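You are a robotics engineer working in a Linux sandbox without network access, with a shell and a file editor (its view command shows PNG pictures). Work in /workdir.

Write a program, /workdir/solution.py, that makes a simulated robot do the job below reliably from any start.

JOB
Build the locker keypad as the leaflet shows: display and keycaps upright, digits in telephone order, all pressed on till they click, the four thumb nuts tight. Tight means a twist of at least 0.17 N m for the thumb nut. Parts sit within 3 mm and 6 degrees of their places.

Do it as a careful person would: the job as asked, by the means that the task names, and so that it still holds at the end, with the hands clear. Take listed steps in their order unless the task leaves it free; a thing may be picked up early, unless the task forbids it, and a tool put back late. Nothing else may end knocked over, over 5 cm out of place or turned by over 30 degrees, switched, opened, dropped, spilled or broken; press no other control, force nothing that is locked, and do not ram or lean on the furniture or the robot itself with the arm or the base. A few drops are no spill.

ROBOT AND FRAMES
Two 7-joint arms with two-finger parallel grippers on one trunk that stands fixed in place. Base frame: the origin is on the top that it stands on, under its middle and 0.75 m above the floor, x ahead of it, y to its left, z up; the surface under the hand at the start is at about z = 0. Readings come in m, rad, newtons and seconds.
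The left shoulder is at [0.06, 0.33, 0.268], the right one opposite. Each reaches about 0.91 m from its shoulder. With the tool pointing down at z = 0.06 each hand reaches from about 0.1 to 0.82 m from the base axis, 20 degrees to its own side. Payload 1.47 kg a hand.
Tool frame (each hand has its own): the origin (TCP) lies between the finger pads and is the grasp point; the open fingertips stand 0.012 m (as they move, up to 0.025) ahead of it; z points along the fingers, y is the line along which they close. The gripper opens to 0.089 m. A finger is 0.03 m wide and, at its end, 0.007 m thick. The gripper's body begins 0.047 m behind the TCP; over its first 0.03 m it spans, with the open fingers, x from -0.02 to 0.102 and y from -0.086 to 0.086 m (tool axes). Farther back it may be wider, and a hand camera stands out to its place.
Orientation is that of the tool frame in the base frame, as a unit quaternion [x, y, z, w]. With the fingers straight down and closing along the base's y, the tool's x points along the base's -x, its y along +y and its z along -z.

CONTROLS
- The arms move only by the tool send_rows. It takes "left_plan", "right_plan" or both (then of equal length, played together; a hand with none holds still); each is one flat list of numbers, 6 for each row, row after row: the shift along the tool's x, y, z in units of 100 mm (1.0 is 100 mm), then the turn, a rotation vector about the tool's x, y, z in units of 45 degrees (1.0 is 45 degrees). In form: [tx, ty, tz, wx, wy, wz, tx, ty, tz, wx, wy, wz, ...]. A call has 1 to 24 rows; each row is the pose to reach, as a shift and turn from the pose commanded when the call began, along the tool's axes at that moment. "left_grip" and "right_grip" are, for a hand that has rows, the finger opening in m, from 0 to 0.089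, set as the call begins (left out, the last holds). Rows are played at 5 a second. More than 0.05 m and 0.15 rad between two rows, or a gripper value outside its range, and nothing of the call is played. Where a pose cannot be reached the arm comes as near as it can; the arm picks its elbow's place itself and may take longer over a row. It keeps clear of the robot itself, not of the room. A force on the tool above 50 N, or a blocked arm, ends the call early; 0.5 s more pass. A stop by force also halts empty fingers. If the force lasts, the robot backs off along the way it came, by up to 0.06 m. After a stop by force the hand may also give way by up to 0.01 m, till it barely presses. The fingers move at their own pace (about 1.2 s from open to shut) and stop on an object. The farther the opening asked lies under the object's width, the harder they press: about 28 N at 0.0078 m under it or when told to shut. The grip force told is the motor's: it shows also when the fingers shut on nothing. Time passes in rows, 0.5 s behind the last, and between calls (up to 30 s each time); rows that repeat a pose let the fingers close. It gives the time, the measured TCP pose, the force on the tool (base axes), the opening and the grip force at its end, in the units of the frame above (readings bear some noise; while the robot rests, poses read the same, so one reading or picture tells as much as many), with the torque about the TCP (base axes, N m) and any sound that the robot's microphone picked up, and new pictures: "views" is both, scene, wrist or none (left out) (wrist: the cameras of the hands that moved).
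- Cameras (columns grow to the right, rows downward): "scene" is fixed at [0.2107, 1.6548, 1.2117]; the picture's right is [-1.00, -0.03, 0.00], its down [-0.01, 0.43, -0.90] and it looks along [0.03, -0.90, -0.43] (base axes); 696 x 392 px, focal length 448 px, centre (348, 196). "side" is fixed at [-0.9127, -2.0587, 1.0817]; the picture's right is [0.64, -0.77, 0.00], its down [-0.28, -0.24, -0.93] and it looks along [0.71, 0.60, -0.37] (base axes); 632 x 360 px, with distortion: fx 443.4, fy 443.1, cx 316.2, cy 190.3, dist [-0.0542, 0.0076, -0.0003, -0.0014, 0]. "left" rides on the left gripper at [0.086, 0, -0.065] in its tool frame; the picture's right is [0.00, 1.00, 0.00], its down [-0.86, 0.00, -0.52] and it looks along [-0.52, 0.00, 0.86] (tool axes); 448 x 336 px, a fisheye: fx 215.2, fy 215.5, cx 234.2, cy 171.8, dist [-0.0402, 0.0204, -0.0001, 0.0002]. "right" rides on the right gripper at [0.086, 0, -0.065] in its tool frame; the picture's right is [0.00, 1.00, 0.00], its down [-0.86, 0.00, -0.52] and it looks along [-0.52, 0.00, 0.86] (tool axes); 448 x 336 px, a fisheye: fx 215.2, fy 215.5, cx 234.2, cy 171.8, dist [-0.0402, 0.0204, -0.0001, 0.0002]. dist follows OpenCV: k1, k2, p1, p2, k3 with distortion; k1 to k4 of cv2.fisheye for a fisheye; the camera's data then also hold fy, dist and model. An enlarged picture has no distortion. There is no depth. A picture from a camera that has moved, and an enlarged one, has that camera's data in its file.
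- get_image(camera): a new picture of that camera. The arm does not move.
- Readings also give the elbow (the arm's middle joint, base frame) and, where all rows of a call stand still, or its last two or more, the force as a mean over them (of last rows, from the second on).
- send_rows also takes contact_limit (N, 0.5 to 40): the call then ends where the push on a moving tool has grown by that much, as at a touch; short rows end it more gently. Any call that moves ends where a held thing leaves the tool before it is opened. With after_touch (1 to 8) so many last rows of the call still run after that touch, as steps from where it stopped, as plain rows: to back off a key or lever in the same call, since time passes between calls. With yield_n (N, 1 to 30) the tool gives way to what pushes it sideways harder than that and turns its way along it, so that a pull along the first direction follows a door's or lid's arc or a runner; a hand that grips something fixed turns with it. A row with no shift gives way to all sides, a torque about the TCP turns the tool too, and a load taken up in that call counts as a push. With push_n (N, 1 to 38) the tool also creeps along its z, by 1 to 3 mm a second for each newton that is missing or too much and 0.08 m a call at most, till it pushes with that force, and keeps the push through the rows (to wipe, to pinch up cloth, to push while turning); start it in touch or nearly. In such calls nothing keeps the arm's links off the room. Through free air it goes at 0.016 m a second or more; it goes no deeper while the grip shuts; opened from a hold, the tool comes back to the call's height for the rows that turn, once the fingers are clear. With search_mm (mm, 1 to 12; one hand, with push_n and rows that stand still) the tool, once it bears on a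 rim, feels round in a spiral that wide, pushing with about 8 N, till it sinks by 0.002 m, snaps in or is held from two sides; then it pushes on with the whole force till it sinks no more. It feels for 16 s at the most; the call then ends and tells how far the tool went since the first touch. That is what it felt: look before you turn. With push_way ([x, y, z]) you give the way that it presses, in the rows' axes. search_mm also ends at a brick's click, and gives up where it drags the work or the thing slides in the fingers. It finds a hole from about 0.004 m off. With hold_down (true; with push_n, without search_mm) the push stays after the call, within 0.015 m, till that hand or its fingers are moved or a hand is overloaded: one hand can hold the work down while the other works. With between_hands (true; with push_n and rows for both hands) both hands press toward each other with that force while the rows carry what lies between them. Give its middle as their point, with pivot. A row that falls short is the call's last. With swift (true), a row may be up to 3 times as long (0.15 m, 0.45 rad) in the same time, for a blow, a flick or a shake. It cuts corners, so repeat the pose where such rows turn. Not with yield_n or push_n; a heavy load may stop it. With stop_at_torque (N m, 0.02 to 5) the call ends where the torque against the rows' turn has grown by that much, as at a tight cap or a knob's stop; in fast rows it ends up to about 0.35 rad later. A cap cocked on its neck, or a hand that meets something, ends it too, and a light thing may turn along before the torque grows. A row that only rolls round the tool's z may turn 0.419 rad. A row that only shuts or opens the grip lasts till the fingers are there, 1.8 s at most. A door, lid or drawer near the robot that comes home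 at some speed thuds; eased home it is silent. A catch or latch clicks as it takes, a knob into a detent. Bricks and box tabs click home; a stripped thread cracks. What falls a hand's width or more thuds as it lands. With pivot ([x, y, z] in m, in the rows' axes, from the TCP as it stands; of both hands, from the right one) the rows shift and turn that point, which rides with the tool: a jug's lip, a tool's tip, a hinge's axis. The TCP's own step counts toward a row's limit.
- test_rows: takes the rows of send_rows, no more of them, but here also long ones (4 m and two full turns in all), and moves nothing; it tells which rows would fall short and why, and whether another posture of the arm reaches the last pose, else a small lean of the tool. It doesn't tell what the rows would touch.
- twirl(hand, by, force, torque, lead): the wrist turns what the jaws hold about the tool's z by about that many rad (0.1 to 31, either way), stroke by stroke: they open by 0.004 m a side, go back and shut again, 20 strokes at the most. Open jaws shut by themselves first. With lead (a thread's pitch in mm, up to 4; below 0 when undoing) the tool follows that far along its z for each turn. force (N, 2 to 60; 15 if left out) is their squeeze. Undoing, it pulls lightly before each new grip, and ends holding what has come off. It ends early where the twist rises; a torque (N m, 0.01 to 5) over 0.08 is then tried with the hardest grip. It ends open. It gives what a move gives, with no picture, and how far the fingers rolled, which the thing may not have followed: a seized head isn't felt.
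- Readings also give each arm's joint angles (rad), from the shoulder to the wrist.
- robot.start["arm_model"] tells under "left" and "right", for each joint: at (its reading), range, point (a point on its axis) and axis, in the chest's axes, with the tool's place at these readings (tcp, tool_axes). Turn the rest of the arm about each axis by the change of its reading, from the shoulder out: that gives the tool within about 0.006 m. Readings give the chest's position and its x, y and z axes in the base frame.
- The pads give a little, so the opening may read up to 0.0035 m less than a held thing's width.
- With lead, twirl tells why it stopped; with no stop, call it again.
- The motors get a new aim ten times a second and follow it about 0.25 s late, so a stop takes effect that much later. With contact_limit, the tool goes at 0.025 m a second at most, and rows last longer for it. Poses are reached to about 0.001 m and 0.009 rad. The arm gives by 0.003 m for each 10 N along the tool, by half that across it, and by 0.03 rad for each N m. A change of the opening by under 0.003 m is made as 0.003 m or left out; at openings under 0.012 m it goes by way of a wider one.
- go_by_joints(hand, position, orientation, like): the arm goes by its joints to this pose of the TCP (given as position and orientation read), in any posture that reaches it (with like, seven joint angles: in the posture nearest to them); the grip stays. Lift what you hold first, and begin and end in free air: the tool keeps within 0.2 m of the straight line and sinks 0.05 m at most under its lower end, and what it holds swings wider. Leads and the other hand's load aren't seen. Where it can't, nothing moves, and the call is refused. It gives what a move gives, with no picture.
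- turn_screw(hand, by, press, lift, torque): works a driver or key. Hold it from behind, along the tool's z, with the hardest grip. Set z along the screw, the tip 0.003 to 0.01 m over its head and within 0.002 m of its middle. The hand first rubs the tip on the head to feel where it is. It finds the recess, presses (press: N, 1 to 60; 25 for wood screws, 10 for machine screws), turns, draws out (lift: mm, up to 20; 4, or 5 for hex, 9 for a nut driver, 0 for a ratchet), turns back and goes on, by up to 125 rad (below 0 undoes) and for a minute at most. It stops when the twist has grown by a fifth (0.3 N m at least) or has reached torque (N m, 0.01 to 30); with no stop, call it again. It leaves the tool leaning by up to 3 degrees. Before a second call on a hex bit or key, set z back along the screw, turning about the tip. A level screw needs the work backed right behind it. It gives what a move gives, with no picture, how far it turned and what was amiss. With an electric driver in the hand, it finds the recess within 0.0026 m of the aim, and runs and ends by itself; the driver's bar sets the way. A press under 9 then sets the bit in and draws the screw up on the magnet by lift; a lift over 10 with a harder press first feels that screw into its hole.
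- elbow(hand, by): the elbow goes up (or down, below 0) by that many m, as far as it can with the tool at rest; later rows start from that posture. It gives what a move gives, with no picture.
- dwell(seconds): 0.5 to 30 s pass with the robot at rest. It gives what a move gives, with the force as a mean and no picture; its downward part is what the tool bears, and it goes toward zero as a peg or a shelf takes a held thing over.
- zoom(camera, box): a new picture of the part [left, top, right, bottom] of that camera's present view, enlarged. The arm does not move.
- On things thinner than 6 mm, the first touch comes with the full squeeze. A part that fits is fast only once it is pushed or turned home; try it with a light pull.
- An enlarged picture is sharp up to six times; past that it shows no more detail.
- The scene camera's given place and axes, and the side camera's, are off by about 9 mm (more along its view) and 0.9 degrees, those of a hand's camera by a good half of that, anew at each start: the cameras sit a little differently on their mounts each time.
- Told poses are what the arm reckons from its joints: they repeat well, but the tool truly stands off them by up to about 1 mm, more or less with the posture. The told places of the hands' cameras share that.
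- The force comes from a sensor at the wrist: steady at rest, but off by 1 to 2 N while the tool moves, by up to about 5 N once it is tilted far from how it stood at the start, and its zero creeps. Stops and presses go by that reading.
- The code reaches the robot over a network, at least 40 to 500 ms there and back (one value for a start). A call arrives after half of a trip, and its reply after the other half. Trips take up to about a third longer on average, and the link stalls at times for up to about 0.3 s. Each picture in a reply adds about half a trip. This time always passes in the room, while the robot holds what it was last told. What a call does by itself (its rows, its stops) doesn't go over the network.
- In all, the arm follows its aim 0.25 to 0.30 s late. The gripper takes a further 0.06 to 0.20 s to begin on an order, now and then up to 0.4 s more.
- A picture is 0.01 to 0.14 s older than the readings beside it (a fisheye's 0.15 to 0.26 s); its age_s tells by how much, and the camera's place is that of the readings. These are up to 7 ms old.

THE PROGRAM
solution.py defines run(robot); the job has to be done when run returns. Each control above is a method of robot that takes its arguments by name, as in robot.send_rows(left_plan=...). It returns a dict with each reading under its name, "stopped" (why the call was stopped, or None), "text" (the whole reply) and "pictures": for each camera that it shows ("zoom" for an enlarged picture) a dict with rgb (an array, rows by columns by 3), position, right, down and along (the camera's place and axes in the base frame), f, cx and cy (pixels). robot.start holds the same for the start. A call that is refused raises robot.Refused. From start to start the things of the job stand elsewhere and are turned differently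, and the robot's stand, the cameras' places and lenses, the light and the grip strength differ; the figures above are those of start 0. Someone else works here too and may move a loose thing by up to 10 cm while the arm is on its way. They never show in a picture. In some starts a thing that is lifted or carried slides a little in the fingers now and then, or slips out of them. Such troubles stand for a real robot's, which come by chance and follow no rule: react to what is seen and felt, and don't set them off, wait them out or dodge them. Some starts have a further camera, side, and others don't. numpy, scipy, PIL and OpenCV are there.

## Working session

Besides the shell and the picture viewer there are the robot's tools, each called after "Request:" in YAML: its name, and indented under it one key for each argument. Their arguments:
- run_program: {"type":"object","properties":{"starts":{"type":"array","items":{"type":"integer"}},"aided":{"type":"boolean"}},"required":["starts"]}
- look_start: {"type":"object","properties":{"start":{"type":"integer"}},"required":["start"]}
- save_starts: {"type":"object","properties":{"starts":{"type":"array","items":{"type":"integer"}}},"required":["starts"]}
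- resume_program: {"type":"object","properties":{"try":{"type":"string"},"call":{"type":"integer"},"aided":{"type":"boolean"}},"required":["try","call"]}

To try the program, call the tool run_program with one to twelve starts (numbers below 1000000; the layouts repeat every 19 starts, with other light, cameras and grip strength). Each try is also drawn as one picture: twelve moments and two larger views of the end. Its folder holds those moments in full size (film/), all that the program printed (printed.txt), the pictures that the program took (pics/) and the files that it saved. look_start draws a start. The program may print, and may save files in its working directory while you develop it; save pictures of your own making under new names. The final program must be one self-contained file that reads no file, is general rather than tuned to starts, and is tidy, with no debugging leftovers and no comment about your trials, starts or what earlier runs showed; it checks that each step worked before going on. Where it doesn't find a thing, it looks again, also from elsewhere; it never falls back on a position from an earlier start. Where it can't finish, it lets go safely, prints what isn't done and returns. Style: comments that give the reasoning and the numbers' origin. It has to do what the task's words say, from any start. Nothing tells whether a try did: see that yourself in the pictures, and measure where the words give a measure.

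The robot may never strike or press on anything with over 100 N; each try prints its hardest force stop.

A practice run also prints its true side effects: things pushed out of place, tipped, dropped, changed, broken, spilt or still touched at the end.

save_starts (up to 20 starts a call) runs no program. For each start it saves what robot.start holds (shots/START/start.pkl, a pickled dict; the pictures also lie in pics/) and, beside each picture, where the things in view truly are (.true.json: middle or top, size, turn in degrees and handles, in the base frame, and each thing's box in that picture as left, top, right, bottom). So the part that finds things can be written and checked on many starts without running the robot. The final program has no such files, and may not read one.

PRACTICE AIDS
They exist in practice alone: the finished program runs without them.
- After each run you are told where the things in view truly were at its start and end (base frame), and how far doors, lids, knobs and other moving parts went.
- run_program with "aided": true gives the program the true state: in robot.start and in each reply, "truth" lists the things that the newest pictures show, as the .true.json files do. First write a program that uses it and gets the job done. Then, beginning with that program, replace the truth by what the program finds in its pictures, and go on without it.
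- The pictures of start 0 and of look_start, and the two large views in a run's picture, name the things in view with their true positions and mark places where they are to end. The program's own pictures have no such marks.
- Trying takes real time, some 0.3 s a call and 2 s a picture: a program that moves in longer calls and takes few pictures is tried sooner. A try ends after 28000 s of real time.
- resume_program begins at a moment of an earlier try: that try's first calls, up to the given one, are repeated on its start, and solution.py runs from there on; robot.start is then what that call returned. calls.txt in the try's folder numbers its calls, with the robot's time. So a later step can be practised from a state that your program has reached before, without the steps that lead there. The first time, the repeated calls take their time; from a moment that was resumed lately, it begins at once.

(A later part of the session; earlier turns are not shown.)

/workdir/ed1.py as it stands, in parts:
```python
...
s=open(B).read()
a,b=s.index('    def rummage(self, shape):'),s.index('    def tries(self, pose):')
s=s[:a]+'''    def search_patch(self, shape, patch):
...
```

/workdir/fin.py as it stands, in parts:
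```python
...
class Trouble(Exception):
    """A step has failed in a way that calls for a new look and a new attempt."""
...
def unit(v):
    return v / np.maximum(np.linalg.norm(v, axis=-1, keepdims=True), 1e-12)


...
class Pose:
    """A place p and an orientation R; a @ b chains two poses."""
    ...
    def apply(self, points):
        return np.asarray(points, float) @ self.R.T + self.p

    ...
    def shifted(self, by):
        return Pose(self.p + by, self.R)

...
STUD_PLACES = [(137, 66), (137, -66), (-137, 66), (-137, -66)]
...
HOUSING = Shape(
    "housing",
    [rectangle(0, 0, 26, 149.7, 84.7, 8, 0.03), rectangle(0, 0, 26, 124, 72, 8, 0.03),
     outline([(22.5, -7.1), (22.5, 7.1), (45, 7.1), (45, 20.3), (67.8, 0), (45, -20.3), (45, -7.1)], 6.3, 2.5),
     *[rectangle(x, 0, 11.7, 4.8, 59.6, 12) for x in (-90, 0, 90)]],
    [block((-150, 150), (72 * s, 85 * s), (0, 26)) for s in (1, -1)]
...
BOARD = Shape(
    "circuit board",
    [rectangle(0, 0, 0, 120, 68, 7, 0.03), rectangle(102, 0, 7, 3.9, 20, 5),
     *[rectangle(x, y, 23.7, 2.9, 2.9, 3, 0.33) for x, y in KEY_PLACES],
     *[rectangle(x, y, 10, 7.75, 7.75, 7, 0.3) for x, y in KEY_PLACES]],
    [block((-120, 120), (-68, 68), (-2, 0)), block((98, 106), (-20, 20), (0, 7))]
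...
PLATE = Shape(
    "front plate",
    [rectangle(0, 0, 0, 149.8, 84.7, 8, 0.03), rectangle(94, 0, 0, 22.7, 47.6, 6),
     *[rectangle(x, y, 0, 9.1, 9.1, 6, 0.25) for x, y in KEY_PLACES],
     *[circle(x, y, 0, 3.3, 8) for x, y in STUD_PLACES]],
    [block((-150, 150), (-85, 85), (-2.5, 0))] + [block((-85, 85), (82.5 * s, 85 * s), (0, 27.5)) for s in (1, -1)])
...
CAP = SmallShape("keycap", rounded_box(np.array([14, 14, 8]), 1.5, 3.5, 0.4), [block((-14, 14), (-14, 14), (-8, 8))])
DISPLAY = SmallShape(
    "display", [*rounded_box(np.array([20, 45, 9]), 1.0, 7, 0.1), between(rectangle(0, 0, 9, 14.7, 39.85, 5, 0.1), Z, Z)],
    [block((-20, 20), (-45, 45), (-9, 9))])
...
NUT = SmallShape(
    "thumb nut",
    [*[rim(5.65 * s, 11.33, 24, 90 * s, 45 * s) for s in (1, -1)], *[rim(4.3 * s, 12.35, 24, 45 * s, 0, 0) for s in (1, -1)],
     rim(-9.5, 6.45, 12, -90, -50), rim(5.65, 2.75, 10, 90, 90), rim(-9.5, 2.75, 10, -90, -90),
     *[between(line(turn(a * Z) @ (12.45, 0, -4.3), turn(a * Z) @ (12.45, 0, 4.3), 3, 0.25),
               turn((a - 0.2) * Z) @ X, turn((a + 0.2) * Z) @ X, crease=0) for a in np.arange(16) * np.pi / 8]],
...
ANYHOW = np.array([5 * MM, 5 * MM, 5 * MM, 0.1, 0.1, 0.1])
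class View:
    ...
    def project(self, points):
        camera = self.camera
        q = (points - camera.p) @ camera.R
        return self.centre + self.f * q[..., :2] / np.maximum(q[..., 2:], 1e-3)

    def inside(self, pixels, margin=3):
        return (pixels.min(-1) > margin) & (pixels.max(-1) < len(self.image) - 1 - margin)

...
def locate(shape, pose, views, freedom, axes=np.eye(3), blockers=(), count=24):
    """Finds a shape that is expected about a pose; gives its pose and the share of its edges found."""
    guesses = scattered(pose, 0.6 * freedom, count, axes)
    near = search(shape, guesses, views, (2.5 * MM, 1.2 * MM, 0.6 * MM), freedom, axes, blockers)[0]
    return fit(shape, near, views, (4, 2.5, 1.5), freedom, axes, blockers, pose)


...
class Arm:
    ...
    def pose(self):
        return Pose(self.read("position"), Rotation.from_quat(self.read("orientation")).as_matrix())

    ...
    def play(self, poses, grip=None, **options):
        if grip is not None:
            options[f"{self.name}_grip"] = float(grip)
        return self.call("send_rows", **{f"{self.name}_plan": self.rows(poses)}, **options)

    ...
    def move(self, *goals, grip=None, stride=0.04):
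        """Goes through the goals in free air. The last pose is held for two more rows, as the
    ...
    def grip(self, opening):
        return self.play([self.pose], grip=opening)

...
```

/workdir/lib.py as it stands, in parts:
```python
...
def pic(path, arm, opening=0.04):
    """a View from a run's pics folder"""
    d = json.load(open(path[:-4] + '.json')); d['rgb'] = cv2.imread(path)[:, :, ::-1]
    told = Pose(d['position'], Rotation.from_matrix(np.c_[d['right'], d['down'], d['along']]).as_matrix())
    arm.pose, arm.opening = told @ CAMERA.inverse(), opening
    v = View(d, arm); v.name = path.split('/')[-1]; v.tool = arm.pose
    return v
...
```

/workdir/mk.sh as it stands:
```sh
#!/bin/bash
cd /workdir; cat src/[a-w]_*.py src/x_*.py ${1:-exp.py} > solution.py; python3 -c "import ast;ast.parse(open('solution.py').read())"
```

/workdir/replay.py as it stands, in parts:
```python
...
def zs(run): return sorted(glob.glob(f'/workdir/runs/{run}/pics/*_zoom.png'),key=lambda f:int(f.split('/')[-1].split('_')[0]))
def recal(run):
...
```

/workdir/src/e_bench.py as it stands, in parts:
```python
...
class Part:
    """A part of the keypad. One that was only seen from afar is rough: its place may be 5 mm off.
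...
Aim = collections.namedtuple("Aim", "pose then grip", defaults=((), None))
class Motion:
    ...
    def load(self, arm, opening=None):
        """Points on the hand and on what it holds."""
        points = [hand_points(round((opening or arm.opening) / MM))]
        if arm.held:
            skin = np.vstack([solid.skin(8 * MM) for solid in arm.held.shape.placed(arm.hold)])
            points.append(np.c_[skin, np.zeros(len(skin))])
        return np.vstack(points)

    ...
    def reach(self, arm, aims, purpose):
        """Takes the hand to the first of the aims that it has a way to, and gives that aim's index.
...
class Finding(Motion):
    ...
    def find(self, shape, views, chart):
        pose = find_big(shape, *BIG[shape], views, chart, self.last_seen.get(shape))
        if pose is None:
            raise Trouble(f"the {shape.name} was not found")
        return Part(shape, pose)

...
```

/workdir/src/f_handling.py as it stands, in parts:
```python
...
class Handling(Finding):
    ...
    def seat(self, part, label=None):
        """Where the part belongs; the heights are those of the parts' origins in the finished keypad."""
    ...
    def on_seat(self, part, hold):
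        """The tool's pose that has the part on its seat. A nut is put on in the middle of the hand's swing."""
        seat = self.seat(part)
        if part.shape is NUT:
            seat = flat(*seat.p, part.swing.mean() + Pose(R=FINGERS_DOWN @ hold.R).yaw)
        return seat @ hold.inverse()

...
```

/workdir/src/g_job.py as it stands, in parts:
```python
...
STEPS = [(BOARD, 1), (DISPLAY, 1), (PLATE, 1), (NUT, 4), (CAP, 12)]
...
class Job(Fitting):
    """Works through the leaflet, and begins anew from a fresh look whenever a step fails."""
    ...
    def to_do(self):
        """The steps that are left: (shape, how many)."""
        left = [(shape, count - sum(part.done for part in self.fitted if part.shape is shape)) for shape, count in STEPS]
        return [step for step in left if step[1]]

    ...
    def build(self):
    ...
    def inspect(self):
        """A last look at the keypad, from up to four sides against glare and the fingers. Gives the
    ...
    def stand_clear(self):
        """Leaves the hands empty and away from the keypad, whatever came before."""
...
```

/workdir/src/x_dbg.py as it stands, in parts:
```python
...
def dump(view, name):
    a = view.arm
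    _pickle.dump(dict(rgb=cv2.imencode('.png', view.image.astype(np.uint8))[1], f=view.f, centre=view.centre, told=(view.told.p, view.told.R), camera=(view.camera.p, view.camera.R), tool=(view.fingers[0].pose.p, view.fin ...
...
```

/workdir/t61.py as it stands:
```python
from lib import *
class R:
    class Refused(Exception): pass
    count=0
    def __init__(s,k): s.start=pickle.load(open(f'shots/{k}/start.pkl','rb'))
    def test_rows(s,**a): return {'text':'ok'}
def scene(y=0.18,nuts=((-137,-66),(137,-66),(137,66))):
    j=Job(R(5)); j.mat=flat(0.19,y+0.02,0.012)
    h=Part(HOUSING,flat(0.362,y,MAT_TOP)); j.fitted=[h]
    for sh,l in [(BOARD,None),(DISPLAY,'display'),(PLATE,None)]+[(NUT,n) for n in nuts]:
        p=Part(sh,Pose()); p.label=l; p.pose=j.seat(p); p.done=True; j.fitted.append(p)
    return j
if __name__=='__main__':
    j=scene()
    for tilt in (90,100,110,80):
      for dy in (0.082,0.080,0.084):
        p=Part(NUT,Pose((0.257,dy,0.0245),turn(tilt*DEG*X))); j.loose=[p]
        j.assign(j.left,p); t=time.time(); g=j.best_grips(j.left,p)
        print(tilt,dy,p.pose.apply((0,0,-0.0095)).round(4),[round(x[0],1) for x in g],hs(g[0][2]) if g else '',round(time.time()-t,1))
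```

```bash
cd /workdir; ls runs/041_start126/pics | awk -F_ '{print $1}' | tr '\n' ' ' | cut -c1-900; echo; awk '{print $1,$2,$4}' runs/041_start126/calls.txt | grep -n -E 'twirl' | tr '\n' ';'; echo; sed -n '318,375p' runs/041_start126/calls.txt | tr '\n' ';'; ls t6*.py; sed -n 1,40p t65.py
```

```text
000 000 000 000 000 000 000 000 003 003 004 004 008 008 009 009 015 015 016 016 019 019 020 020 026 026 027 027 030 030 032 032 037 037 040 040 044 044 048 048 051 051 060 060 063 063 067 067 070 070 074 074 078 078 081 081 085 085 091 091 094 094 095 095 106 106 109 109 117 117 120 120 123 123 129 129 140 140 143 143 146 146 152 152 156 156 157 157 158 158 171 171 174 174 178 178 183 183 186 186 187 187 198 198 201 201 204 204 207 207 211 211 216 216 221 221 222 222 223 223 230 230 231 231 232 232 280 280 283 283 286 286 292 292 296 296 297 297 298 298 307 307 308 308 310 310 354 354 357 357 362 362 367 367 376 376 379 379 382 382 388 388 392 392 393 393 394 394 400 400 401 401 402 402 431 431 434 434 437 437 442 442 457 457 458 458 461 461 462 462 467 467 468 468 471 471 472 472 475 475 478 478 487 487 488 488 491 491 492 492 497 497 498 498 501 501 502 502 505 505 508 508 516 516 517 

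239:239 412.9 twirl;307:307 580.0 twirl;378:378 745.8 twirl;
318 597.9 s zoom;319 599.5 s send_rows;320 602.0 s send_rows;321 603.5 s send_rows;322 605.5 s send_rows;323 605.6 s zoom;324 606.3 s test_rows;325 609.4 s send_rows;326 611.6 s send_rows;327 614.0 s send_rows;328 615.2 s send_rows;329 617.3 s send_rows;330 617.5 s test_rows;331 619.9 s send_rows;332 620.0 s zoom;333 620.3 s test_rows;334 622.0 s send_rows;335 622.1 s zoom;336 622.9 s test_rows;337 625.1 s send_rows;338 625.3 s zoom;339 626.7 s send_rows;340 628.6 s send_rows;341 629.8 s send_rows;342 631.9 s send_rows;343 632.0 s zoom;344 632.7 s test_rows;345 638.1 s send_rows;346 639.9 s elbow;347 640.0 s zoom;348 640.4 s zoom;349 640.5 s zoom;350 642.6 s send_rows;351 644.1 s send_rows;352 645.3 s send_rows;353 647.6 s send_rows;354 650.0 s send_rows;355 650.1 s zoom;356 650.4 s zoom;357 650.6 s zoom;358 652.6 s send_rows;359 658.1 s send_rows;360 658.9 s send_rows;361 659.7 s send_rows;362 660.6 s send_rows;363 660.7 s test_rows;364 666.5 s send_rows;365 671.7 s send_rows;366 678.1 s send_rows;367 682.5 s send_rows;368 687.2 s send_rows;369 692.4 s send_rows;370 698.2 s send_rows;371 703.2 s send_rows;372 708.1 s send_rows;373 712.4 s send_rows;374 718.3 s send_rows;375 722.9 s send_rows;t6.py
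t60.py
t61.py
t62.py
t63.py
t64.py
t65.py
t66.py
t67.py
t68.py
t69.py
from replay import *
import lib
part=int(sys.argv[1])
old=Map.blobs
import inspect as _i
src=open('src/d_map.py').read()
a=src.index('    def blobs(self):'); b=src.index('def find_big')
import textwrap
def variant(line):
    code=textwrap.dedent(src[a:b]).replace("ndimage.binary_fill_holes(ndimage.binary_closing(odd))",line)
    ns=dict(lib.__dict__); exec(code,ns); return ns['blobs']
V={'old':old,'d1':variant("ndimage.binary_erosion(ndimage.binary_fill_holes(ndimage.binary_dilation(odd)))"),
   'd2':variant("ndimage.binary_erosion(ndimage.binary_fill_holes(ndimage.binary_dilation(odd,iterations=2)),iterations=2)")}
for d in sorted(glob.glob('runs/04[01]_start*'))[part::2]:
    run=d.split('/')[-1]
    j,L,Rr=recal(run); Z_=zs(run)
    right=[pic(z,Rr) for z in Z_[4:8]]; left=[pic(z,L) for z in Z_[8:12]]; views=left+right
    chart=j.chart(views,[]); j.fitted=[j.find(HOUSING,views,chart)]
    big=[j.find(s,views,j.chart(views,j.fitted)) for s in (BOARD,PLATE)]
    ch=j.chart(views,big+j.fitted); out=[]; cache={}
    for name,f in V.items():
        j.loose=list(big); shares=[]
        for place,shapes in f(ch):
            near=[v for v in views if v.inside(v.project(place),15)]
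            if near and all(s.distance(place)>3*MM for p in j.loose for s in p.solids()):
                key=(tuple(place.round(4)),len(shapes),shapes[0].name)
                if key not in cache: cache[key]=max(((*find_small(s,place,near),s) for s in shapes),key=lambda f:f[1])
                pose,share,shape=cache[key]
                if shape is DISPLAY: shares.append(round(float(share),2))
                if share>(0.5 if shape is DISPLAY else .3): j.loose.append(Part(shape,flat(*(pose.p if shape is DISPLAY else place)[:2],0.016,pose.yaw),True))
        out.append('%s %s %s'%(name,[sum(p.shape is s for p in j.loose) for s in (DISPLAY,NUT,CAP)],shares))
    print(run,' | '.join(out),flush=True)
```

```bash
cd /workdir; sed -n '376,400p' runs/041_start126/calls.txt | tr '\n' ';'; ls runs/041_start126/film; cat > t72.py <<'EOF'
from replay import *
run='041_start126'
j,L,Rr=recal(run); Z_=zs(run)
right=[pic(z,Rr) for z in Z_[4:8]]; left=[pic(z,L) for z in Z_[8:12]]; views=left+right
chart=j.chart(views,[]); h=j.find(HOUSING,views,chart); print(ps(h.pose))
j.fitted=[h]; h.done=True
for sh,l in [(BOARD,BOARD.name),(DISPLAY,'display'),(PLATE,PLATE.name)]:
    p=Part(sh,Pose()); p.label=l; p.pose=j.seat(p); p.done=True; j.fitted.append(p)
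n=lambda z:int(z.split('/')[-1].split('_')[0])
vs=[pic(z,L) for z in Z_ if 465<n(z)<480]
print([v.name for v in vs])
for l in STUD_PLACES:
    p=Part(NUT,Pose()); p.label=l; p.pose=j.seat(p)
    near=[v for v in vs if v.inside(v.project(p.pose.p),15)]
    print(l,p.pose.p,len(near),near and locate(NUT,p.pose,near,ANYHOW*.5)[1])
pickle.dump((j.mat.p,j.mat.R,[(a.mount.p,a.mount.R) for a in (L,Rr)],[(p.shape.name,p.pose.p,p.pose.R,p.label) for p in j.fitted]),open('/tmp/s126.pkl','wb'))
EOF
python3 t72.py
```

```text
376 727.8 s send_rows;377 730.8 s send_rows;378 745.8 s twirl;379 747.9 s send_rows;380 748.1 s test_rows;381 753.6 s send_rows;382 754.8 s send_rows;383 754.9 s zoom;384 755.1 s test_rows;385 757.2 s send_rows;386 757.3 s zoom;387 761.6 s test_rows;388 763.3 s send_rows;389 763.4 s zoom;390 764.8 s send_rows;391 766.7 s send_rows;392 768.1 s send_rows;393 770.2 s send_rows;394 770.3 s zoom;395 771.6 s test_rows;396 777.0 s send_rows;397 779.5 s send_rows;398 780.3 s send_rows;399 781.6 s send_rows;400 782.6 s send_rows;00_0s.png
01_37s.png
02_77s.png
03_128s.png
04_179s.png
05_251s.png
06_350s.png
07_483s.png
08_666s.png
09_790s.png
10_998s.png
11_1189s.png
 find big housing (363.02 180.31 11.24 | yaw 0.11 lean -0.17 -0.89) 0.82
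(362.95 180.32 12.20 | yaw 0.12 lean -0.00 -0.74)
['467_zoom.png', '468_zoom.png', '471_zoom.png', '472_zoom.png', '475_zoom.png', '478_zoom.png']
(137, 66) [0.5  0.25 0.05] 1 0.90625
(137, -66) [0.5  0.11 0.05] 0 []
(-137, 66) [0.23 0.25 0.05] 1 0.265625
(-137, -66) [0.23 0.11 0.05] 2 1.0
```

View /workdir/runs/041_start126/film.png

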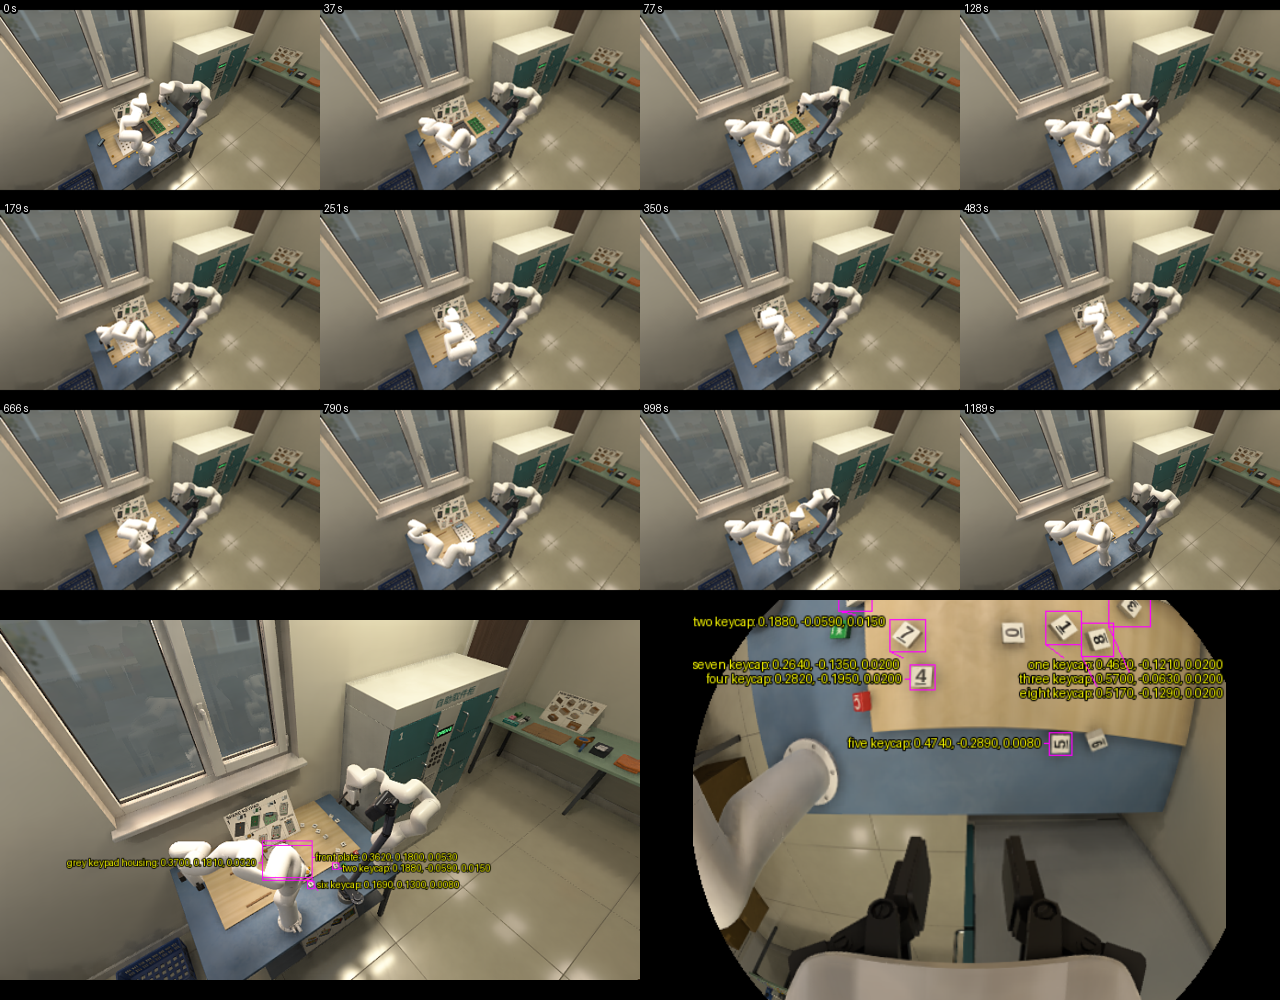

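```bash
cd /workdir; cp /tmp/s126.pkl s126.pkl; cat > exp126.py <<'EOF'

def run(robot):
    import sys; sys.stdout = open('log.txt', 'w', buffering=1)
    robot = Spy(robot)
    st0 = _pickle.load(open('/workdir/shots/126/start.pkl', 'rb'))
    robot.start['arm_model'] = st0['arm_model']; robot.start['pictures'] = st0['pictures']
    job = _job[0] = Job(robot)
    mp, mR, mounts, fitted = _pickle.load(open('/workdir/s126.pkl', 'rb'))
    job.mat = Pose(mp, mR)
    for a, m in zip(job.arms, mounts): a.mount = Pose(*m)
    for name, p, R, label in fitted:
        part = Part(_SH()[name], Pose(p, R)); part.label, part.done = label, True; job.fitted.append(part)
    for l in [(137, 66), (137, -66), (-137, -66)]:
        part = Part(NUT, Pose()); part.label, part.done = l, True; part.pose = job.seat(part); job.fitted.append(part)
    STEPS[-1] = (CAP, 0)
    try: job.build(); job.stand_clear()
    except Exception:
        import traceback; traceback.print_exc(file=sys.stdout)
    log('END', len(job.fitted), _time.process_time())
    print('END', [(s.name, n) for s, n in job.to_do()], job.left.readings['t'], file=sys.__stdout__)
EOF
./mk.sh exp126.py; ls shots | tr '\n' ' '
```

```text
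0 1 10 11 12 13 14 15 16 17 18 2 3 4 5 6 7 8 9 900000 900001 900002 900003 900004 900005 900006 900007 900008 900009 900010 900011 900012 900013 900014 900015 900016 900017 900018 900019 
```

Request:
save_starts:
  starts: [126]

```text
shots/126: start.pkl, pics/000_scene.true.json, pics/000_right.true.json, pics/000_left.true.json, pics/000_side.true.json
```

Request:
resume_program:
  try: "041_start126"
  call: 400

```text
start 126: the program ran to its end; ended at 1095 s after 139 calls; force stops 0; side effects: none; picture: runs/043_start126/film.png
truly, at the start (base frame, m): grey keypad housing middle [0.37, 0.18, 0.032], turned -90.0 degrees; green circuit board middle [0.36, -0.01, 0.025], turned -90.0 degrees; front plate middle [0.37, 0.415, 0.035], turned -90.0 degrees; display middle [0.513, 0.644, 0.018], turned 117.0 degrees; thumb nut middle [0.177, 0.36, 0.008], turned 25.0 degrees; thumb nut middle [0.17, 0.61, 0.008], turned -118.0 degrees; thumb nut middle [0.184, 0.453, 0.008], turned -22.0 degrees; thumb nut middle [0.281, 0.595, 0.02], turned 66.0 degrees; one keycap middle [0.465, -0.121, 0.02], turned -48.0 degrees; two keycap middle [0.188, -0.059, 0.015], turned 93.0 degrees; three keycap middle [0.57, -0.063, 0.02], turned 147.0 degrees; four keycap middle [0.282, -0.195, 0.02], turned -6.0 degrees; five keycap middle [0.474, -0.289, 0.008], turned 94.0 degrees; six keycap middle [0.169, 0.13, 0.008], turned 94.0 degrees; seven keycap middle [0.264, -0.135, 0.02], turned -41.0 degrees; eight keycap middle [0.517, -0.129, 0.02], turned 115.0 degrees
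truly, at the end (base frame, m): grey keypad housing middle [0.37, 0.181, 0.032], turned -90.0 degrees; green circuit board middle [0.362, 0.18, 0.037], turned -90.0 degrees; front plate middle [0.362, 0.181, 0.053], turned -90.0 degrees; display middle [0.456, 0.18, 0.035], turned -91.0 degrees; thumb nut middle [0.225, 0.114, 0.048], turned -30.0 degrees; thumb nut middle [0.225, 0.246, 0.048], turned 50.0 degrees; thumb nut middle [0.499, 0.115, 0.048], turned -176.0 degrees; thumb nut middle [0.499, 0.247, 0.048], turned 168.0 degrees; one keycap middle [0.465, -0.121, 0.02], turned -48.0 degrees; two keycap middle [0.188, -0.059, 0.015], turned 93.0 degrees; three keycap middle [0.57, -0.063, 0.02], turned 147.0 degrees; four keycap middle [0.282, -0.195, 0.02], turned -6.0 degrees; five keycap middle [0.474, -0.289, 0.008], turned 94.0 degrees; six keycap middle [0.169, 0.13, 0.008], turned 94.0 degrees; seven keycap middle [0.264, -0.135, 0.02], turned -41.0 degrees; eight keycap middle [0.517, -0.129, 0.02], turned 115.0 degrees
END [] 1094.6
```

```bash
cd /workdir; cp old/final_041.py solution.py; grep -v -E ' roll |^roll|find big|elbow' runs/043_start126/log.txt | cut -c1-190 | head -80
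```

```text
[25 808 982] survey (202.07 179.68 12.00 | yaw 0.09 lean 0.01 -0.00) [('k', [164.0, -102.0]), ('k', [474.0, -286.0]), ('k', [192.0, -221.0]), ('k', [172.0, 131.0]), ('k', [188.0, -58.0]), ('
[25 808 982] ===== thumb nut left (254.63 82.94 16.00 | yaw 19.59 lean 0.00 0.00)
[31 834 999] examine thumb nut (256.99 82.10 24.90 | yaw -135.45 lean 72.53 -71.18) 0.64 2
[31 834 999]    way up [np.float64(0.96), np.float64(0.65)] [np.float64(0.88), np.float64(0.74)]
[31 834 999] stud (-137, 66) right [ 93.9 313.9]
[31 834 1152] ROUGH
[31 834 1152] grips [np.float64(1.6), np.float64(2.1), np.float64(2.6), np.float64(3.1), np.float64(3.8), np.float64(4.7), np.float64(5.5), np.float64(5.6)]
[33 868 1169] grip (256.95 71.20 42.25 | yaw 90.00 lean -165.00 0.00) lean 15 hold (-6.0 0.0 19.6 | p 90.9 r 43.2) 0.0329 strain 0
[34 868 1170] last look (256.66 82.24 25.76 | yaw -135.02 lean 72.59 -70.92) 0.91
[37 873 1174] gripped 0.0152 [ 0.25 -0.16 -0.33]
[40 877 1182] set down (292.32 4.07 43.45 | yaw 0.00 lean -0.00 0.00) lean 0 part (292.32 9.82 24.16 | yaw -123.49 lean 66.04 -62.07) drop 0
[52 894 1200] examine thumb nut (291.05 6.24 22.77 | yaw -179.42 lean 0.75 -89.82) 0.69 2
[52 894 1200]    way up [np.float64(1.0), np.float64(0.79)] [np.float64(0.99), np.float64(0.8)]
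[52 894 1200] stud (-137, 66) right [ 93.9 313.9]
[52 894 1209] grips [np.float64(10.4), np.float64(10.6), np.float64(10.9), np.float64(11.6), np.float64(11.9), np.float64(14.1), np.float64(14.2), np.float64(14.9)]
[54 907 1216] grip (277.40 6.13 42.99 | yaw 0.48 lean -1.35 160.19) lean 20 hold (-6.0 0.0 23.6 | p 70.0 r 0.0) 0.0396 strain 0
[55 907 1217] last look (291.01 6.37 23.10 | yaw -179.35 lean 0.75 -89.81) 0.95
[58 912 1220] gripped 0.0248 [ 0.33 -0.45  0.2 ]
[60 914 1223] hold (-5.7 0.0 23.8 | p 70.0 r 0.0) -> (-5.2 0.8 23.2 | p 68.3 r 0.1) 0.88
[60 914 1223]    way up [np.float64(1.25), np.float64(0.85)] [np.float64(0.98), np.float64(0.71)]
[62 918 1228] set down (287.04 0.32 38.80 | yaw -30.00 lean -60.00 -103.92) lean 60 part (272.32 9.78 22.70 | yaw 149.99 lean -4.21 -7.11) drop 0.5775768647938735
[72 931 1243] examine thumb nut (273.65 9.36 21.16 | yaw 12.28 lean -0.28 -0.15) 0.85 2
[72 931 1243]    way up [np.float64(2.1), np.float64(1.49)] [np.float64(1.0), np.float64(0.86)]
[72 931 1243] stud (-137, 66) right [ 93.9 313.9]
[72 931 1244] grips [np.float64(0.1), np.float64(0.1), np.float64(0.1), np.float64(0.3), np.float64(0.4), np.float64(0.5), np.float64(0.6), np.float64(0.7)]
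[74 934 1246] grip (273.65 9.35 41.74 | yaw 36.87 lean -0.00 -0.00) lean 0 hold (0.0 0.0 20.6 | p 0.0 r 0.0) 0.04 strain 0
[75 934 1247] last look (273.60 9.41 21.00 | yaw 11.94 lean -0.00 0.00) 1.0
[78 939 1250] gripped 0.0248 [-0.05  0.2   0.17]
[80 941 1254] hold (-0.1 0.0 20.8 | p 0.0 r 0.0) -> (0.8 0.7 20.1 | p 0.7 r -0.0) 0.91
[80 941 1254]    way up [np.float64(2.25), np.float64(0.7)] [np.float64(1.0), np.float64(0.68)]
[84 949 1266] hold (0.8 0.7 20.1 | p 0.7 r -0.0) -> (-1.3 -0.5 23.6 | p 8.0 r 0.0) 0.86
[86 949 1269] keypad (363.43 181.27 11.87 | yaw 0.22 lean 0.00 -0.00) 0.95
[89 954 1275]    rel (-0.20 0.47 16.22 | yaw -0.30 lean 0.13 0.09) [0.2, -0.2, -0.3] 0
[89 954 1275]    pre False
[90 957 1279]    rel (-0.42 0.23 8.42 | yaw -0.30 lean 0.13 0.09) [0.0, -0.5, 0.8] 0
[92 962 1292] hold (-1.3 -0.5 23.6 | p 8.0 r 0.0) -> (0.8 -0.8 21.3 | p 8.1 r 0.2) 0.85
[92 962 1292]    rel (-6.73 2.87 5.81 | yaw -0.31 lean -0.06 -0.14) [0.4, -0.5, 1.0] 0
[94 962 1295] keypad (363.38 181.01 11.87 | yaw 0.22 lean 0.00 -0.00) 0.92
[94 962 1295]    beside? [7.36 0.36 5.81]
[94 962 1295] AGAIN
[98 967 1304] hold (0.8 -0.8 21.3 | p 8.1 r 0.2) -> (1.5 -1.0 21.1 | p 8.7 r 0.3) 0.98
[100 967 1307] keypad (363.25 181.46 11.84 | yaw 0.23 lean 0.00 -0.00) 0.9
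[106 975 1317]    rel (-1.30 0.16 16.55 | yaw -0.17 lean -0.07 0.09) [0.0, -0.3, -0.2] 0
[106 975 1317]    pre False
[107 978 1321]    rel (-0.48 -0.20 8.95 | yaw -0.17 lean -0.07 0.09) [-0.2, -0.6, -0.2] 0
[109 985 1336] hold (1.5 -1.0 21.1 | p 8.7 r 0.3) -> (1.5 -1.0 20.1 | p 9.7 r 0.5) 0.97
[109 985 1336]    rel (0.18 -0.26 4.45 | yaw -0.19 lean -0.88 0.03) [-0.5, -0.7, 0.9] 0
[111 985 1339] keypad (363.37 181.00 11.81 | yaw 0.21 lean 0.00 -0.01) 0.88
[111 985 1339]    beside? [-0.41  0.58  4.45]
twirl t 1086.9 right [225.5 246.4  69. ] F [0.24, -0.27, 0.0] M [0.05, 0.03, 0.0] open 0.0381 gf 0.0 STOP the twist at the wrist rose to the torque asked for {'fingers rolled': 0.192, 'strok
[135 1087 1488] turned 38.31328605985073
[136 1089 1491] CHECKPOINT 136 8 rss 208 cpu 194
[139 1095 1498] END 8 193.577164802
```

```bash
cd /workdir; cat > expdrop.py <<'EOF'

import os
PLANS = {96: "nncc", 99: "dnnc", 102: "nncc", 103: "Dnnc", 106: "dncc", 107: "nncc", 109: "dnnc", 110: "nncc"}
class Dropper(Job):
    def aim(self, arm):
        part = arm.held
        key = {BOARD: 'b', PLATE: 'p', NUT: 'n', CAP: 'c', DISPLAY: 'D' if 'D' in self.plan else 'd'}[part.shape]
        n = sum(p.shape is part.shape for p in self.fitted)
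        due = {'c': (7, 3), 'n': (2, 0)}.get(key, (0, 0))[self.plan.count(key) - 1]
        if key in self.plan and n >= due:
            self.plan = self.plan.replace(key, '', 1)
            rng = self.rng
            tool, seat = self.on_seat(part, arm.hold), self.seat(part).p
            if key in 'bp': to = seat + unit((part.pose.p - seat) * [1, 1, 0]) * rng.uniform(0.02, 0.12)
            elif key == 'D': to = [p for p in self.loose if p.shape is PLATE][0].pose.apply((rng.uniform(-.12, .12), rng.uniform(-.085, .085), 0))
            else: to = self.fitted[0].pose.apply((rng.uniform(-.14, .12), rng.uniform(-.095, .095), 0))
            self.reach(arm, [Aim(tool.shifted((to - seat) * [1, 1, 0] + h * Z)) for h in (0.045, 0.055, 0.07)], 'drop')
            log('DROP', key, ps(arm.pose @ arm.hold))
            arm.grip(arm.opening + 0.012); arm.play([arm.pose] * 3)
            if key == 'p': arm.move(arm.pose.shifted(0.04 * Z))
            raise Trouble('dropped on purpose')
        Job.aim(self, arm)
def run(robot):
    import sys; sys.stdout = open('log.txt', 'w', buffering=1)
    robot = Spy(robot)
    job = _job[0] = Dropper(robot)
    job.seed = int(os.getcwd().split('start')[-1]); job.plan = PLANS.get(job.seed, ""); job.rng = np.random.default_rng(job.seed)
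    global TRIES
    TRIES = 5
    try: job.build(); job.to_do() or log('UNREAD', job.inspect()); job.stand_clear()
    except Exception:
        import traceback; traceback.print_exc(file=sys.stdout)
    log('END', len(job.fitted), _time.process_time())
    print('END', [(s.name, n) for s, n in job.to_do()], job.left.readings['t'], file=sys.__stdout__)
EOF
./mk.sh expdrop.py
```

```text
(no output)
```

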